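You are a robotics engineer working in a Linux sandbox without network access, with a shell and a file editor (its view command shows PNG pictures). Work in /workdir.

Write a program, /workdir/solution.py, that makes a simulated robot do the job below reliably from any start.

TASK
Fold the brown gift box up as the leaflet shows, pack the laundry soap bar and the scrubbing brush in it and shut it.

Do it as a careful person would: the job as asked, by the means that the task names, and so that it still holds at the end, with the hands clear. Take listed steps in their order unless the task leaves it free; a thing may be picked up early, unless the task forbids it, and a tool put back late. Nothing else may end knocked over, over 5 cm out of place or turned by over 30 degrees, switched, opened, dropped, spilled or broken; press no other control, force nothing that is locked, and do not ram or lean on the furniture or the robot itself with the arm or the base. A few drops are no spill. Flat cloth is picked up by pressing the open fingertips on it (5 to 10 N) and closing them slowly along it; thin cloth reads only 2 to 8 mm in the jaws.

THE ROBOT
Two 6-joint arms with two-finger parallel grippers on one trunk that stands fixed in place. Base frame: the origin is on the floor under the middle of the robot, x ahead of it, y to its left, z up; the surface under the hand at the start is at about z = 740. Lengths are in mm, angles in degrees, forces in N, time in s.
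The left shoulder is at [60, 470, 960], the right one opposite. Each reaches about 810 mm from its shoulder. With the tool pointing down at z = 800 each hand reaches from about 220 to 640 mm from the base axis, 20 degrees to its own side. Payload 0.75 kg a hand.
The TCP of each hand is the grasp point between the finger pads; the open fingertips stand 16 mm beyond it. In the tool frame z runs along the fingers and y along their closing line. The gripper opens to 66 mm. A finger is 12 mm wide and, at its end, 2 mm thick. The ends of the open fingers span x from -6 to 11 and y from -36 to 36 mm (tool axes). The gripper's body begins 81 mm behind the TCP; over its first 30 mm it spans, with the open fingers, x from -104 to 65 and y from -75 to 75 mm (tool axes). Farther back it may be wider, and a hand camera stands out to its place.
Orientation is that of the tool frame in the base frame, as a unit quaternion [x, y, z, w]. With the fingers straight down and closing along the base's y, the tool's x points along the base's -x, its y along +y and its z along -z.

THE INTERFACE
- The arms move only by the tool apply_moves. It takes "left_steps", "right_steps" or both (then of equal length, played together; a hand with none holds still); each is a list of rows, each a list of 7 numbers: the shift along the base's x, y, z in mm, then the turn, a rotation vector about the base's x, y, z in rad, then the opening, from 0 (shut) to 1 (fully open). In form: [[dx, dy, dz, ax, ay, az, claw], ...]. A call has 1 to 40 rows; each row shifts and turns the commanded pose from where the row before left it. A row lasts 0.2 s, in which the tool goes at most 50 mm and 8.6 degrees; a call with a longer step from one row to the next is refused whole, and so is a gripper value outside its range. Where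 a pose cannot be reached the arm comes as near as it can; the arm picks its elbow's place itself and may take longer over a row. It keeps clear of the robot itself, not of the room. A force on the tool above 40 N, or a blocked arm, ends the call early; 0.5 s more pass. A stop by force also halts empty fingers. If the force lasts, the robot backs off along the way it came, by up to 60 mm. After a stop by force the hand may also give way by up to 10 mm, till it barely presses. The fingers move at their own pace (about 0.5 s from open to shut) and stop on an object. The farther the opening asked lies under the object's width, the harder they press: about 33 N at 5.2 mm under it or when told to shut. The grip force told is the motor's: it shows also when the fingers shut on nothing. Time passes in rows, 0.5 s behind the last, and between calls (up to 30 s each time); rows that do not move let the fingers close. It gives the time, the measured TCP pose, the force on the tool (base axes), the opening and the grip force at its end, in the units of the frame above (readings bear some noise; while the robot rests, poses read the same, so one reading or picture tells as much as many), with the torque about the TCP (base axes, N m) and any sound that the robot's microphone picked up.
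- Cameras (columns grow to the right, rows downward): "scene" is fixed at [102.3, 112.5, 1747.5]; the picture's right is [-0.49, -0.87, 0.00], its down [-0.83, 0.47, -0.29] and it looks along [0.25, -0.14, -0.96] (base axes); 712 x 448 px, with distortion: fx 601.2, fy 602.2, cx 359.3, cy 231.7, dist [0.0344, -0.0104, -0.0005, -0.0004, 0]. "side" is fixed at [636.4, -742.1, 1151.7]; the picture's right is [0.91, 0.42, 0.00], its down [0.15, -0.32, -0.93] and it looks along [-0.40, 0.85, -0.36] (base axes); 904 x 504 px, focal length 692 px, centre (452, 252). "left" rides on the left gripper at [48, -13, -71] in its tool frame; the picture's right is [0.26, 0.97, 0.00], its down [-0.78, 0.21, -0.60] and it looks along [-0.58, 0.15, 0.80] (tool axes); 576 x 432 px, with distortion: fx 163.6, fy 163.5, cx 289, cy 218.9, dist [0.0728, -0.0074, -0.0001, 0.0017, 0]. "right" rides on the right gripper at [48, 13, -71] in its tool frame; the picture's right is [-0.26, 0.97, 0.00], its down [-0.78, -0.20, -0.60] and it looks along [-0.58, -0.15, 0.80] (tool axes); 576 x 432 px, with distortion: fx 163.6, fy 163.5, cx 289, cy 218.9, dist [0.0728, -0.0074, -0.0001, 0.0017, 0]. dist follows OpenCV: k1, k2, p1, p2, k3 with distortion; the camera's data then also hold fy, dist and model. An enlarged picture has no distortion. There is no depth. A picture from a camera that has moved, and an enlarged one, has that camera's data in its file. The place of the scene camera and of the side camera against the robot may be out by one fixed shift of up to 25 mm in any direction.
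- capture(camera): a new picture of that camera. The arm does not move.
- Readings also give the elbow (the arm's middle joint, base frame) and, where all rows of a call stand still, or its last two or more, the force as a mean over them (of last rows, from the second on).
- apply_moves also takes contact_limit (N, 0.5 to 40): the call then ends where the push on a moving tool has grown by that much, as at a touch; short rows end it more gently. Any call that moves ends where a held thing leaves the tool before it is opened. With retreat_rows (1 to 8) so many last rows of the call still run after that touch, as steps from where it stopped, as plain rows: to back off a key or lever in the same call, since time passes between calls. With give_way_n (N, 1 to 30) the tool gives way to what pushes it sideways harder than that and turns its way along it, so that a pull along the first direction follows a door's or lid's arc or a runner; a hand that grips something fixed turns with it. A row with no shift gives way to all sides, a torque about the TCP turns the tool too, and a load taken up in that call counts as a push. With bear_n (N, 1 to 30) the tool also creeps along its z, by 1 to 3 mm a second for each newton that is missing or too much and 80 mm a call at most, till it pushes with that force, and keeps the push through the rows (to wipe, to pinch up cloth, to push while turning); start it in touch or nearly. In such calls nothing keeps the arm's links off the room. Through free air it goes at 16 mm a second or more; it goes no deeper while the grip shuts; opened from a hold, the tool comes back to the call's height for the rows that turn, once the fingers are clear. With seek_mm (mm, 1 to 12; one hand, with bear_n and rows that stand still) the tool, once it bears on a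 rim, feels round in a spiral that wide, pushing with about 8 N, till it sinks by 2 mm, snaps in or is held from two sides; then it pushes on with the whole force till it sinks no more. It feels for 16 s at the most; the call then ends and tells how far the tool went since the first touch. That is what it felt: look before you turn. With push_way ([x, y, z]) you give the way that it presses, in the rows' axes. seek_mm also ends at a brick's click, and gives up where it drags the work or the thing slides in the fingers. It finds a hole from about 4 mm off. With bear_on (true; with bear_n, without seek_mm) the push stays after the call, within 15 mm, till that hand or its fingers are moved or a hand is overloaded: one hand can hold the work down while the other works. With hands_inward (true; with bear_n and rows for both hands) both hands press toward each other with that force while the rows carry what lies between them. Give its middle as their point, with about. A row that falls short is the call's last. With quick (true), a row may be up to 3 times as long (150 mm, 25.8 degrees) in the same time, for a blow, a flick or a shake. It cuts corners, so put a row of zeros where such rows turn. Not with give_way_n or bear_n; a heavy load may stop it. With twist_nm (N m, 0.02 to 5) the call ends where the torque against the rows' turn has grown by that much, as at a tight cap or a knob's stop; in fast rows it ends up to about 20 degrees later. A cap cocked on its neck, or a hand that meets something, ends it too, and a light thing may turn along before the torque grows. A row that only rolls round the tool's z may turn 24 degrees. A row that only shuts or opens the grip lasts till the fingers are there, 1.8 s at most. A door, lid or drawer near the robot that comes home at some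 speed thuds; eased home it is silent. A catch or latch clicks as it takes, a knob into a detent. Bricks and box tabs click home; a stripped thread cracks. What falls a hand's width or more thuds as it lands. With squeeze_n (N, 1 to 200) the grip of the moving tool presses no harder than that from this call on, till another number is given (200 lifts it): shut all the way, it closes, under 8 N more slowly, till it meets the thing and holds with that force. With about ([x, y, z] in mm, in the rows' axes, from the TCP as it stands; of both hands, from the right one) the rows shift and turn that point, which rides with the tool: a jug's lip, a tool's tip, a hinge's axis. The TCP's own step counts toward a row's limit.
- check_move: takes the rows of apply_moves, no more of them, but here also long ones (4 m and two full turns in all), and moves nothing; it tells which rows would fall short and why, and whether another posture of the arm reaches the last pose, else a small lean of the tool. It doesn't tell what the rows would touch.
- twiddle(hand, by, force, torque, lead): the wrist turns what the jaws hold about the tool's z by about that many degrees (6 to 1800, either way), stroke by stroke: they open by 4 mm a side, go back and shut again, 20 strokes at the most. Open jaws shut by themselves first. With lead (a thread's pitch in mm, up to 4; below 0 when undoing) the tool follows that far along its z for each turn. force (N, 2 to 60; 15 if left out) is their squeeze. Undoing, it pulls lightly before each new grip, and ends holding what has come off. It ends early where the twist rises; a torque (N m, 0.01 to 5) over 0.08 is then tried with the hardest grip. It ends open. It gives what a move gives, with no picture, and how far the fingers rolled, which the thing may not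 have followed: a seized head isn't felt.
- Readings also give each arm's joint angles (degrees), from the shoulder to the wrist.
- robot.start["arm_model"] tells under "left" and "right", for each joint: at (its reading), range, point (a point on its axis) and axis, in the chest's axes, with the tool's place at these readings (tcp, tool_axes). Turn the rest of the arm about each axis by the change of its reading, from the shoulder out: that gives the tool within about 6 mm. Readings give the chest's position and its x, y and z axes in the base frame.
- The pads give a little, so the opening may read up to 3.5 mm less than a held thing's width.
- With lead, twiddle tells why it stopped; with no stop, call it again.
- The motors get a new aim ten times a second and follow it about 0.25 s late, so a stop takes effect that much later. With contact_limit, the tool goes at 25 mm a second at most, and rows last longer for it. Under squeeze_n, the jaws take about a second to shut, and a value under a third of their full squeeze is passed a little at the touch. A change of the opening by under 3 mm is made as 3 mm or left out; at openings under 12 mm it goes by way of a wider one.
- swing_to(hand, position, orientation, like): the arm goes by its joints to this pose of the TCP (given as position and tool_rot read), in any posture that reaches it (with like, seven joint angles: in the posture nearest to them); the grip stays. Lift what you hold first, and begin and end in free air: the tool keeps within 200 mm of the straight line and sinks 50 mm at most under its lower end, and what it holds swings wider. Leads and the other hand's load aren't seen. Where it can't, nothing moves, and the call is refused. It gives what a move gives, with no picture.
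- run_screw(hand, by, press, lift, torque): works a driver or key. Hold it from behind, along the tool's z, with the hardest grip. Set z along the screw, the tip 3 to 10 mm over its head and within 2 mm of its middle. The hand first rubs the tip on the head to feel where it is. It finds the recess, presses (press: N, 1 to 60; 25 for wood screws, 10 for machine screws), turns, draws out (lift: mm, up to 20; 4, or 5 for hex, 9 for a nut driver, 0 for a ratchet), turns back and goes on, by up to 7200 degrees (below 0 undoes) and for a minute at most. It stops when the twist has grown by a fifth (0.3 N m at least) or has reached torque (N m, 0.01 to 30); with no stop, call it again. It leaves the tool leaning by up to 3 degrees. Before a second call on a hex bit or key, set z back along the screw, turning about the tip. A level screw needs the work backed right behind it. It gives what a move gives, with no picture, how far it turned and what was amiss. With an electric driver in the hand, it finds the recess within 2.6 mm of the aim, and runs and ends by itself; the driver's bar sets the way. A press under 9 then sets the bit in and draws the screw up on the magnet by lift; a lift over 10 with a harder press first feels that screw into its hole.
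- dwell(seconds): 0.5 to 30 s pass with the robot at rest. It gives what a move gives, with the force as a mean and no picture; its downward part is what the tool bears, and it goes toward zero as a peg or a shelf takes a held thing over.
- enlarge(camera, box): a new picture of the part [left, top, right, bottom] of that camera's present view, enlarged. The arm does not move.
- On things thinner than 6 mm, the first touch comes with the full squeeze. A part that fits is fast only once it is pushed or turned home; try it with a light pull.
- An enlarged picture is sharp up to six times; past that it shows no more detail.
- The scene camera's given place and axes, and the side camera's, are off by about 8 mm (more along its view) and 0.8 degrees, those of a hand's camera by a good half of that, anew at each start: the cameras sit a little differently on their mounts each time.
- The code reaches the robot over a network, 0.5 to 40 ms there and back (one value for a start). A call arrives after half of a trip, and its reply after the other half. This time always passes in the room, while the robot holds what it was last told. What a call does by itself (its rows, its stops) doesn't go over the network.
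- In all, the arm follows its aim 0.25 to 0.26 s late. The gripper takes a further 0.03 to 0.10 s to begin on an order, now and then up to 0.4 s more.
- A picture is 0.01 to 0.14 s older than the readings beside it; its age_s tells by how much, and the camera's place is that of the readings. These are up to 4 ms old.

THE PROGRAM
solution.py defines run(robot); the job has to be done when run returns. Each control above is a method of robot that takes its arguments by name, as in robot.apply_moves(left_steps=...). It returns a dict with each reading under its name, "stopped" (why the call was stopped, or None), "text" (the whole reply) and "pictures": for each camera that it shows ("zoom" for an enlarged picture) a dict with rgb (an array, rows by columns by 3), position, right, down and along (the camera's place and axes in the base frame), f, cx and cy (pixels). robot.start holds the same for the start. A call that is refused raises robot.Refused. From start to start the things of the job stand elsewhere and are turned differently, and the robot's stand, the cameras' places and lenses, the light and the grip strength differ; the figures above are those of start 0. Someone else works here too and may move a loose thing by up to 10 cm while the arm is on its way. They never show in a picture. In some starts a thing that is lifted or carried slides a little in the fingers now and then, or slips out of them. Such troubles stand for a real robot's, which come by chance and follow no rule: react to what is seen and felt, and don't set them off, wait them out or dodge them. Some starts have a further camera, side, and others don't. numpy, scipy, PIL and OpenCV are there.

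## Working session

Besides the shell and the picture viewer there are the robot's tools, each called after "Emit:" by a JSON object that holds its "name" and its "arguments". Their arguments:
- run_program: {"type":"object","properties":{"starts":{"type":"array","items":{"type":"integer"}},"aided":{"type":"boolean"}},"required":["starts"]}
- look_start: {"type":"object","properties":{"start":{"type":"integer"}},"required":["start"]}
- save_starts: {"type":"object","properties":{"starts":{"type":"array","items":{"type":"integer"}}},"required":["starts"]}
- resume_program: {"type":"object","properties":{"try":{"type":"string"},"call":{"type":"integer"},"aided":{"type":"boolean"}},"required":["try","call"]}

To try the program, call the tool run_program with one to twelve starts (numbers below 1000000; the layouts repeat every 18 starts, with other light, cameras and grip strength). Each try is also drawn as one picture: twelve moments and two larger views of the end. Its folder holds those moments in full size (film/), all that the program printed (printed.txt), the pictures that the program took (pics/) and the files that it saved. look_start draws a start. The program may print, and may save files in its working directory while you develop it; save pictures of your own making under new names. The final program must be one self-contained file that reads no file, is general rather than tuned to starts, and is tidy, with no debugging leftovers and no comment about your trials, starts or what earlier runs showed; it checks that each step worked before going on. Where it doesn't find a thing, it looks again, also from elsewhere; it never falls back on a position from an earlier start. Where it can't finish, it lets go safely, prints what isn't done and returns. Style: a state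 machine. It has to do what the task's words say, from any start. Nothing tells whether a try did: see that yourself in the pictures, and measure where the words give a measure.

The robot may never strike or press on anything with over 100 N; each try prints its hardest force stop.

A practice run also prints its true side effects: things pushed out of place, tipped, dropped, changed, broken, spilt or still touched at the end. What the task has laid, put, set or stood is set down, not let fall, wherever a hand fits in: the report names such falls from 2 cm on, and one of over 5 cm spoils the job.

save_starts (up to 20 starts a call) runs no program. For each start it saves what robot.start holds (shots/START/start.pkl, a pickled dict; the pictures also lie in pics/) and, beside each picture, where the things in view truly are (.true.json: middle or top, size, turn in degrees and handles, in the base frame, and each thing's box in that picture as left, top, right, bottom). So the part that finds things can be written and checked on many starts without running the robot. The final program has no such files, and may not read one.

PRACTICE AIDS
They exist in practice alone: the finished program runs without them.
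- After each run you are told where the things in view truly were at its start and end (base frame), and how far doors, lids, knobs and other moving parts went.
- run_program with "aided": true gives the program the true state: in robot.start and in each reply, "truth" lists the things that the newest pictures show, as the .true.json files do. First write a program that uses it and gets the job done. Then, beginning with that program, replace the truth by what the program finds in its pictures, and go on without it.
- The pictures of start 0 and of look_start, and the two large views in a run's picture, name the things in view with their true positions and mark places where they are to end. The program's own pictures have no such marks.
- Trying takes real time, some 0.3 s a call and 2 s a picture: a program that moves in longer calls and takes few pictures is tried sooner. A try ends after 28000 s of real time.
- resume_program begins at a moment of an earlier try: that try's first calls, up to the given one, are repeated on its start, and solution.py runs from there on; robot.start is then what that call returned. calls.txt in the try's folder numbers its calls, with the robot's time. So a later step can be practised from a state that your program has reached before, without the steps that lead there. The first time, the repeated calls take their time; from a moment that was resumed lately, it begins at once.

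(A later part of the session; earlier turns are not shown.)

```bash
cd /workdir && ls runs | tail -12 && wc -l src/*.py && ls dev
```

```text
067_start5
067_start6
067_start8
067_start9
068_start0
068_start1
068_start11
068_start12
068_start14
068_start17
068_start3
068_start8
   269 src/m1_model.py
   239 src/m2_rig.py
   217 src/m3_plan.py
   465 src/m4_vision.py
   648 src/m5_skills.py
   330 src/m6_slide.py
   315 src/m7_job.py
   101 src/m8_states.py
  2584 total
build.sh
creep.py
dbg1.py
dry.py
dry1.txt
dry2.py
dry3.py
e1.py
e2.py
e3.py
e4.py
e5.py
e6.py
e7.py
exp2.py
exp_lib.py
feas.py
feas2.py
feas3.py
g1.py
g2.py
g3.py
g4.py
g5.py
handview.py
harness.py
id1.py
id2.py
id3.py
id4.py
id5.py
id6.py
id7.py
jl.py
kin.py
lg.py
mont.py
pickreach.py
pl.py
pr.sh
q.py
resume.py
rooms.pkl
rooms.py
rt.py
saved.py
sv.py
t1.py
t2.py
t3.py
t4.py
t5.py
t6.py
t7.py
top.py
tr.py
util.py
v1.py
v10.py
v11.py
v12.py
v13.py
v14.py
v15.py
v16.py
v17.py
v18.py
v19.py
v2.py
v20.py
v3.py
v4.py
v5.py
v6.py
v7.py
v8.py
v9.py
vt.py
```

```bash
cd /workdir && cat src/m1_model.py src/m2_rig.py
```

```text
"""Folds the gift box, packs the soap bar and the brush into it and shuts it.

Lengths are in mm, forces in N, angles in degrees unless a name says otherwise.
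Box frame: origin on the table under the middle of the base, y toward the lid, z up.
"""
import collections
import enum
import functools
import heapq
import itertools
from dataclasses import dataclass, replace

import cv2
import numpy as np
from scipy.spatial.transform import Rotation

HANDS = ("left", "right")
OTHER = {"left": "right", "right": "left"}
X, Y, Z = np.eye(3)
TABLE_Z = 740.0


class Trouble(Exception):
    """A step did not go as it should; the state machine looks again and decides."""


# ---------------------------------------------------------------- small geometry

def sind(a):
    return np.sin(np.radians(a))


def cosd(a):
    return np.cos(np.radians(a))


def unit(v):
    v = np.asarray(v, float)
    return v / np.linalg.norm(v, axis=-1, keepdims=True)


def capped(v, most):
    return v * min(1.0, most / max(np.linalg.norm(v), 1e-9))


def wrap(a):
    return (a + 180.0) % 360.0 - 180.0


def from_rotvec(v):
    return cv2.Rodrigues(np.asarray(v, float))[0]


def to_rotvec(rot):
    return Rotation.from_matrix(rot).as_rotvec()


def turn(axis, degrees):
    return from_rotvec(np.asarray(axis, float) * np.radians(degrees))


def tool_axes(z, y):
    """The tool's orientation with the fingers along z, closing as nearly as may be along y."""
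    z = unit(z)
    y = unit(y - z * (y @ z))
    return np.stack([np.cross(y, z), y, z], 1)


@dataclass
class Frame:
    """A rigid transform."""
    rot: np.ndarray
    origin: np.ndarray

    def __call__(self, points):
        return np.asarray(points, float) @ self.rot.T + self.origin

    def __matmul__(self, inner):
        return Frame(self.rot @ inner.rot, self(inner.origin))

    def inverse(self):
        return Frame(self.rot.T, -self.origin @ self.rot)

    def flat(self):
        """Its place on the table as x, y and yaw."""
        return np.array([*self.origin[:2], np.degrees(np.arctan2(self.rot[1, 0], self.rot[0, 0]))])


def on_table(place):
    return Frame(turn(Z, place[2]), np.array([place[0], place[1], TABLE_Z]))


def cuboid_distance(points, low, high):
    """Signed distance from points to an upright cuboid."""
    beyond = np.maximum(np.subtract(low, points), np.subtract(points, high))
    return np.linalg.norm(np.maximum(beyond, 0), axis=-1) + np.minimum(beyond.max(-1), 0)


# ---------------------------------------------------------------- the blank

BOARD = 2.8


@dataclass
class Panel:
    """A stiff part of the blank, as it lies flat. Its crease runs across `out`, `at` from the middle."""
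    parent: str
    out: np.ndarray
    at: float
    outline: np.ndarray

    @property
    def length(self):
        return (self.outline @ self.out[:2]).max() - self.at


def make_panels():
    def both_halves(half):
        return np.array(half + [(-x, y) for x, y in half[::-1]], float)

    panels = {
        "base": Panel("", Y, 0.0, both_halves([(91.5, -76.5), (91.5, 76.5)])),
        "front wall": Panel("base", -Y, 76.5, both_halves([(93, -133.3), (93, -76.5)])),
        "wall top": Panel("front wall", -Y, 133.3, both_halves([(89.5, -140.2), (89.5, -133.3)])),
        "inner wall": Panel("wall top", -Y, 140.2, both_halves([(86, -195.8), (89, -140.2)])),
        "back wall": Panel("base", Y, 76.5, both_halves([(92, 76.5), (92, 133.8)])),
        "lid": Panel("back wall", Y, 133.8, both_halves([(88, 133.8), (88, 276.8)])),
        "lid flap": Panel("lid", Y, 276.8, both_halves([(83, 276.8), (73, 325.4)])),
    }
    side = np.array([(91.5, -74.6), (148.6, -74.6), (148.6, 74.6), (91.5, 74.6)])
    ear = np.array([(95.3, 73.2), (147, 73.2), (147, 113), (137.2, 133), (95.3, 133)])
    wing = np.array([(87, 138.8), (106, 146.7), (120.5, 164.5), (136, 193.5), (136, 251), (87, 270.3)])
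    for name, s in (("left", -1), ("right", 1)):
        panels[f"{name} side"] = Panel("base", s * X, 91.5, side * (s, 1))
        panels[f"{name} front ear"] = Panel(f"{name} side", -Y, 73.2, ear * (s, -1))
        panels[f"{name} back ear"] = Panel(f"{name} side", Y, 73.2, ear * (s, 1))
        panels[f"{name} lid wing"] = Panel("lid", s * X, 87.0, wing * (s, 1))
    return panels


PANELS = make_panels()
CREASES = [name for name in PANELS if name != "base"]
SIDES = ["left side", "right side"]
EARS = ["left front ear", "right front ear", "left back ear", "right back ear"]
WINGS = ["left lid wing", "right lid wing"]
ROLL = ["front wall", "wall top", "inner wall"]
LID = ["back wall", "lid", "lid flap", *WINGS]


def lineage(name):
    """A panel and those that it hangs on."""
    return [name, *lineage(PANELS[name].parent)] if name else []


def crease_axis(name):
    """A point on a panel's crease and the direction about which it folds up, on the flat blank."""
    panel = PANELS[name]
    return panel.out * panel.at + Z * BOARD / 2, np.cross(panel.out, Z)


def panel_frames(angles):
    """Where each panel of the flat blank goes, in the box frame, at these crease angles."""
    frames = {"base": Frame(np.eye(3), np.zeros(3))}
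    for name in CREASES:
        point, axis = crease_axis(name)
        rot = turn(axis, angles.get(name, 0.0))
        frames[name] = frames[PANELS[name].parent] @ Frame(rot, point - rot @ point)
    return frames


def box_distance(points, angles, skip=()):
    """Distance from points in the box frame to the nearest panel."""
    nearest = np.full(points.shape[:-1], np.inf)
    for name, frame in panel_frames(angles).items():
        if name not in skip:
            outline = PANELS[name].outline
            local = (points - frame.origin) @ frame.rot
            nearest = np.minimum(nearest, cuboid_distance(local, [*outline.min(0), 0], [*outline.max(0), BOARD]))
    return nearest


# ---------------------------------------------------------------- the arms

SHOULDER = {"left": np.array([60.0, 470.0, 960.0]), "right": np.array([60.0, -470.0, 960.0])}
MIRROR = {"left": -1, "right": 1}
UPPER_ARM, FOREARM, WRIST_TO_TCP, ELBOW_OFFSET = 305.94, 300.0, 199.8, 11.31
JOINT_STIFFNESS = np.array([78.0, 260.0, 210.0, 55.0, 110.0, 20.0])  # N m per rad
JOINT_PLAY = np.array([0.13, 0.8, 0.47, 0.17, 0.26, 0.17])
JOINT_SAG = np.array([0.0, 1.3, 0.15, 0.0, 0.0, 0.0])
JAW = 66.0
TIP = np.array([3.2, 0.0, 16.0])
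TRUNK_RADIUS = 85.0
PLATFORM = ([-400, -590, 780], [172, 590, 843])


def arm_forward(hand, q):
    """The TCP's position, the tool's orientation and the Jacobian (m, rad) at six joint angles."""
    s, shoulder = MIRROR[hand], SHOULDER[hand]
    waist = turn(Z, s * q[0])
    elbow = shoulder + waist @ turn(Y, q[1] + ELBOW_OFFSET)[:, 2] * UPPER_ARM
    forearm = waist @ turn(Y, q[1] + q[2])
    wrist = elbow + forearm[:, 2] * FOREARM
    rolled = forearm @ turn(Z, s * q[3])
    rot = rolled @ turn(Y, q[4]) @ turn(Z, s * q[5])
    tcp = wrist + rot[:, 2] * WRIST_TO_TCP
    axes = np.array([s * Z, waist[:, 1], waist[:, 1], s * forearm[:, 2], rolled[:, 1], s * rot[:, 2]])
    levers = (tcp - np.array([shoulder, shoulder, elbow, wrist, wrist, wrist])) / 1000
    return tcp, rot, np.hstack([np.cross(axes, levers), axes]).T


def arm_inverse(hand, tcp, rot):
    """Joint angles, the stretch from shoulder to wrist, the wrist and the elbow, for arrays of poses."""
    s = MIRROR[hand]
    wrist = tcp - rot[..., 2] * WRIST_TO_TCP
    w = wrist - SHOULDER[hand]
    stretch = np.linalg.norm(w, axis=-1)
    d = np.clip(stretch, 50, UPPER_ARM + FOREARM - 0.1)
    azimuth = np.arctan2(w[..., 1], w[..., 0])
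    slope = np.arctan2(np.hypot(w[..., 0], w[..., 1]), w[..., 2])
    upper = slope - np.arccos((UPPER_ARM ** 2 + d ** 2 - FOREARM ** 2) / (2 * UPPER_ARM * d))
    fore = slope + np.arccos((FOREARM ** 2 + d ** 2 - UPPER_ARM ** 2) / (2 * FOREARM * d))
    ca, sa, cf, sf = np.cos(azimuth), np.sin(azimuth), np.cos(fore), np.sin(fore)
    axes = np.stack([np.stack(row, -1) for row in
                     ((ca * cf, sa * cf, -sf), (-sa, ca, 0 * ca), (ca * sf, sa * sf, cf))], -2)
    m = axes @ rot
    upper = upper - np.radians(ELBOW_OFFSET)
    q = np.stack([s * azimuth, upper, fore - upper, s * np.arctan2(m[..., 1, 2], m[..., 0, 2]),
                  np.arccos(np.clip(m[..., 2, 2], -1, 1)), s * np.arctan2(m[..., 2, 1], -m[..., 2, 0])], -1)
    return np.degrees(q), stretch, wrist, wrist - axes[..., 2, :] * FOREARM


# The corners of a fingertip, from the middle of its pad, and the edges that run from them toward the hand.
FINGER_CORNERS = np.array([(x, y, 0.0) for x in (-6, 6) for y in (0, 2)])
FINGER_EDGES = np.array([(x, y, -1.0) for x in (-0.34, 0.34) for y in (0.1, 0.45)])

# The hand as spheres (x, y, z, radius) in the tool frame. A finger's y counts from its pad's tip.
FINGER_BALLS = np.array([(2, 4.5, -2, 9), (-4, 9, -20, 11), (7, 9, -20, 11), (-13, 15, -46, 14), (15, 15, -46, 14),
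                         (0, 17, -66, 18)], float)
BODY_BALLS = np.array([*[(x, y, -88, 18) for x in (-9, 9) for y in (-63, -32, 32, 63)], (0, 0, -90, 24),
                       (48, 0, -86, 19), (-18, 0, -116, 34), (-60, 0, -122, 18), (-86, 0, -116, 26),
                       (-104, 0, -106, 26), (0, 0, -155, 36), (0, 0, -200, 38)], float)
FOREARM_BALLS = np.linspace(0.17, 1, 6)
HAND_RADII = np.concatenate([FINGER_BALLS[:, 3], FINGER_BALLS[:, 3], BODY_BALLS[:, 3]])
ARM_RADII = np.concatenate([HAND_RADII, np.full(len(FOREARM_BALLS), 36.0)])
FINGER_COUNT = 2 * len(FINGER_BALLS)


def hand_balls(tcp, rot, width):
    """The centres of the hand's spheres for arrays of poses and openings."""
    side = np.concatenate([np.ones(len(FINGER_BALLS)), -np.ones(len(FINGER_BALLS)), np.zeros(len(BODY_BALLS))])
    local = np.concatenate([FINGER_BALLS[:, :3], FINGER_BALLS[:, :3] * (1, -1, 1), BODY_BALLS[:, :3]])
    local = local + np.multiply.outer(np.multiply.outer(np.asarray(width) / 2, side), Y)
    return local @ np.swapaxes(rot, -1, -2) + tcp[..., None, :]


def arm_balls(hand, tcp, rot, width):
    """The centres of the spheres of the hand and the forearm."""
    _, _, wrist, elbow = arm_inverse(hand, tcp, rot)
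    forearm = wrist[..., None, :] + (elbow - wrist)[..., None, :] * FOREARM_BALLS[:, None]
    return np.concatenate([hand_balls(tcp, rot, width), forearm], -2)


def arm_gap(one, others):
    """The least gap between one arm's spheres (any number of poses) and each of the other arm's poses."""
    a = one.reshape(-1, 3).astype(np.float32) - np.float32([400, 0, 800])
    b = others.astype(np.float32) - np.float32([400, 0, 800])
    square = (b * b).sum(-1)[..., None] + (a * a).sum(-1) - 2 * b @ a.T
    gaps = np.sqrt(np.maximum(square, 0)) - np.resize(ARM_RADII, len(a)).astype(np.float32)
    return (gaps.min(-1) - ARM_RADII).min(-1)


# ---------------------------------------------------------------- moving the arms

@dataclass
class Pose:
    """A pose of the tool with its opening."""
    tcp: np.ndarray
    rot: np.ndarray
    width: float

    def seen_from(self, frame):
        return Pose(frame(self.tcp), frame.rot @ self.rot, self.width)

    def shifted(self, by):
        return Pose(self.tcp + by, self.rot, self.width)

    def opened(self, width):
        return Pose(self.tcp, self.rot, width)

    def tip(self, finger=0):
        """The tip of the finger on the tool's +y (1) or -y (-1) side, or the point between the tips."""
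        return self.tcp + self.rot @ (TIP + Y * finger * self.width / 2)


def posture(hand, pose):
    """The joint angles and the opening for a pose."""
    return np.append(arm_inverse(hand, pose.tcp, pose.rot)[0], pose.width)


def posed(hand, q):
    return Pose(*arm_forward(hand, q)[:2], q[6])


def tip_at(point, rot, width=0.0, finger=0):
    """The pose that puts a fingertip at a point."""
    return Pose(point - rot @ (TIP + Y * finger * width / 2), rot, width)


def swung(pose, finger, axis, degrees):
    """The pose turned about one of its fingertips."""
    return tip_at(pose.tip(finger), turn(axis, degrees) @ pose.rot, pose.width, finger)


def nudged(frame, by):
    """A frame shifted by the first three numbers and turned about its origin by the last three."""
    return Frame(from_rotvec(np.radians(by[3:])) @ frame.rot, frame.origin + by[:3])


class Calibration:
    """How an arm truly stands against its readings: offsets of its joints, of its foot and of its camera's mount."""
    SPREAD = np.array([0.6, 0.5, 0.5, 2.0, 2.0, 3.0, 6.0, 3.0, 2.5, 0.25, 0.25, 0.1, 4.3, 3.0, 4.3, 0.4, 0.4, 0.4])
    DRIFT = np.array([0.02, 0.02, 0.02, 0.06, 0.06, 0.06, 0.4, 0.4, 0.4, 0.02, 0.02, 0, 0, 0, 0, 0, 0, 0])
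    MOUNT = slice(12, 18)

    def __init__(self, hand, values=np.zeros(18)):
        s, shoulder = MIRROR[hand], Frame(np.eye(3), SHOULDER[hand])
        self.hand, self.offsets = hand, np.append(values[:6], 0)
        self.foot = nudged(shoulder, values[6:12]) @ shoulder.inverse()
        axes = tool_axes((-0.5767, -0.1527 * s, 0.8025), np.array([-0.7758, -0.2052 * s, -0.5966]))
        self.mount = nudged(Frame(axes, np.array([48.0, 13.0 * s, -71.0])), values[self.MOUNT])

    def true_pose(self, read):
        return posed(self.hand, posture(self.hand, read) + self.offsets).seen_from(self.foot)

    def read_posture(self, pose):
        return posture(self.hand, pose.seen_from(self.foot.inverse())) - self.offsets

    def camera(self, pose):
        return Frame(pose.rot, pose.tcp) @ self.mount


class Rig:
    """The robot's two arms.

    `aim` is where each tool would rest now if nothing touched it. What is `sent` differs from that by the joints'
    sag, and by their friction, which makes each joint trail in the direction of its `lead`.
    """

    def __init__(self, robot):
        self.robot = robot
        self.reply = robot.start
        self.heard = ""
        self.calibration = {hand: Calibration(hand) for hand in HANDS}
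        self.aim = {hand: self.pose(hand) for hand in HANDS}
        self.lead = {hand: np.zeros(6) for hand in HANDS}
        self.sent = {hand: self.command(hand) for hand in HANDS}

    def take(self, reply):
        if "left_position" in reply:
            self.reply = reply
            self.heard += reply["text"]
        return reply

    def recalibrate(self, calibration):
        hand = calibration.hand
        self.aim[hand] = calibration.true_pose(posed(hand, self.calibration[hand].read_posture(self.aim[hand])))
        self.calibration[hand] = calibration

    def pose(self, hand):
        return self.calibration[hand].true_pose(self.reading(hand))

    def reading(self, hand):
        rot = Rotation.from_quat(self.reply[f"{hand}_tool_rot"]).as_matrix()
        width = float(np.clip(self.reply[f"{hand}_width"], 0, JAW))
        return Pose(np.array(self.reply[f"{hand}_position"], float), rot, width)

    def joints(self, hand):
        return np.delete(self.reply[f"{hand}_joint angles"], 2)

    def effort(self, hand):
        """The force with which the tool pushes."""
        return -np.array(self.reply[f"{hand}_force"], float)

    def moment(self, hand):
        return np.array(self.reply[f"{hand}_moment"], float)

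    def command(self, hand):
        q = self.calibration[hand].read_posture(self.aim[hand])
        return posed(hand, q + np.append(JOINT_PLAY * self.lead[hand] - JOINT_SAG, 0))

    def next_row(self, hand):
        """The row that takes the command as near to the aim as one row can."""
        last, goal = self.sent[hand], self.command(hand)
        shift, spin = capped(goal.tcp - last.tcp, 49.5), capped(to_rotvec(goal.rot @ last.rot.T), np.radians(8.5))
        self.sent[hand] = Pose(last.tcp + shift, from_rotvec(spin) @ last.rot, goal.width)
        return [*map(float, shift), *map(float, spin), float(np.clip(goal.width / JAW, 0, 1))]

    def rows_to(self, hand, poses, step, angle, stuck):
        rows = []
        for pose in poses:
            start = self.aim[hand]
            shift, spin = pose.tcp - start.tcp, to_rotvec(pose.rot @ start.rot.T)
            count = int(np.ceil(max(np.linalg.norm(shift) / step, np.degrees(np.linalg.norm(spin)) / angle, 1e-6)))
            for share in np.linspace(0, 1, count + 1)[1:]:
                before = posture(hand, self.aim[hand])
                self.aim[hand] = Pose(start.tcp + shift * share, from_rotvec(spin * share) @ start.rot, pose.width)
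                if not stuck:
                    self.lead[hand] = np.clip(self.lead[hand] + 25 * (posture(hand, self.aim[hand]) - before)[:6], -1, 1)
                rows.append(self.next_row(hand))
        while max(map(abs, (row := self.next_row(hand))[:6])) > 1e-4:
            rows.append(row)
        return rows

    def move(self, paths, step=40.0, angle=8.0, stuck=False, **options):
        """Takes the hands through their lists of poses, together. A tool that is stuck only changes its push."""
        rows = {hand: self.rows_to(hand, poses, step, angle, stuck) for hand, poses in paths.items()}
        count = max(map(len, rows.values()))
        for hand in rows:
            rows[hand] += [[0.0] * 6 + [rows[hand][-1][6]]] * (count - len(rows[hand]))
        for first in range(0, count, 40):
            steps = {f"{hand}_steps": part[first:first + 40] for hand, part in rows.items()}
            try:
                stopped = self.take(self.robot.apply_moves(**steps, **options))["stopped"]
            except self.robot.Refused as refusal:
                stopped = str(refusal)
            if stopped:
                for hand in rows:
                    self.sent[hand], self.lead[hand] = self.reading(hand).opened(self.aim[hand].width), np.zeros(6)
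                    sagged = posed(hand, posture(hand, self.sent[hand]) + np.append(JOINT_SAG, 0))
                    self.aim[hand] = self.calibration[hand].true_pose(sagged)
                raise Trouble(stopped)

    def go(self, hand, *poses, **options):
        self.move({hand: poses}, **options)

    def settle(self, *hands, within=1.5, tries=2):
        """In free air: takes the readings as the truth about the aims, and moves again where they are off."""
        goals = {hand: self.aim[hand] for hand in hands}
        for tries_left in range(tries, -1, -1):
            for hand in hands:
                self.aim[hand] = self.pose(hand).opened(goals[hand].width)
                self.sent[hand] = self.command(hand)
            off = {hand: [goal] for hand, goal in goals.items() if np.linalg.norm(goal.tcp - self.aim[hand].tcp) > within}
            if not off or not tries_left:
                return
            self.move(off)

    def sprung(self, hand, pose, force):
        """The aim at which the soft arm pushes with that much more force than it does at `pose`."""
        jacobian = arm_forward(hand, self.joints(hand))[2]
        give = jacobian @ (jacobian[:3].T @ force / JOINT_STIFFNESS)
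        return Pose(pose.tcp + 1000 * give[:3], from_rotvec(give[3:]) @ pose.rot, pose.width)

    def push(self, hand, force):
        self.go(hand, self.sprung(hand, self.aim[hand], force), stuck=True)

    def lag_force(self, hand, goal):
        """How much harder the arm would have to push to get its TCP to a goal."""
        jacobian = arm_forward(hand, self.joints(hand))[2][:3]
        return np.linalg.solve(1000 * jacobian @ (jacobian / JOINT_STIFFNESS).T, goal.tcp - self.pose(hand).tcp)

    def follow(self, paths, most=8.0, step=12.0, note=None):
        """Takes hands through pairs of a pose and the force expected there, and pushes up to `most` harder where they lag."""
        extra = {hand: np.zeros(3) for hand in paths}
        for stop in zip(*paths.values()):
            goals = dict(zip(paths, stop))
            self.move({hand: [self.sprung(hand, pose, force + extra[hand])] for hand, (pose, force) in goals.items()}, step=step)
            for hand, (pose, _) in goals.items():
                extra[hand] = capped(extra[hand] + 0.6 * self.lag_force(hand, pose), most)
            if note: note(f"lag {[np.round(pose.tcp - self.pose(hand).tcp) for hand, (pose, _) in goals.items()]}".replace("array", ""))

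    def hold_force(self, hand, force, tries=2, within=2.5):
        """Brings the push of a tool that is stuck on something to this force."""
        for _ in range(tries):
            error = force - self.effort(hand)
            if np.linalg.norm(error) < within:
                return
            self.push(hand, 0.7 * error)

    def touch(self, hand, pose):
        """Comes straight down to a pose, or on beyond it, until a fingertip touches something firm."""
        self.go(hand, pose.shifted(Z * 9), step=25)
        self.settle(hand, tries=0)
        free = self.effort(hand)[2]
        for depth in (1, 5, 9, 13, 17):
            self.go(hand, pose.shifted(-Z * depth), step=5)
            if free - self.effort(hand)[2] > 4.5:
                return
        raise Trouble("the finger found nothing to press on")

    def press_on(self, hand, pose, force):
        self.touch(hand, pose)
        self.hold_force(hand, force, tries=4, within=3.5)

    def lift_off(self, hand, height):
        """Takes the load off a pressing tool, and raises it, slowly at first."""
        here = self.pose(hand).opened(self.aim[hand].width)
        rising = [here.shifted(Z * z) for z in (0, 5, 10, 20, height)]
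        self.go(hand, *rising, step=22)

    def wait(self, seconds):
        self.take(self.robot.dwell(seconds=seconds))

    def picture(self, camera):
        return self.take(self.robot.capture(camera=camera))["pictures"][camera]

    def enlarged(self, camera, box):
        return self.take(self.robot.enlarge(camera=camera, box=[int(side) for side in box]))["pictures"]["zoom"]
```

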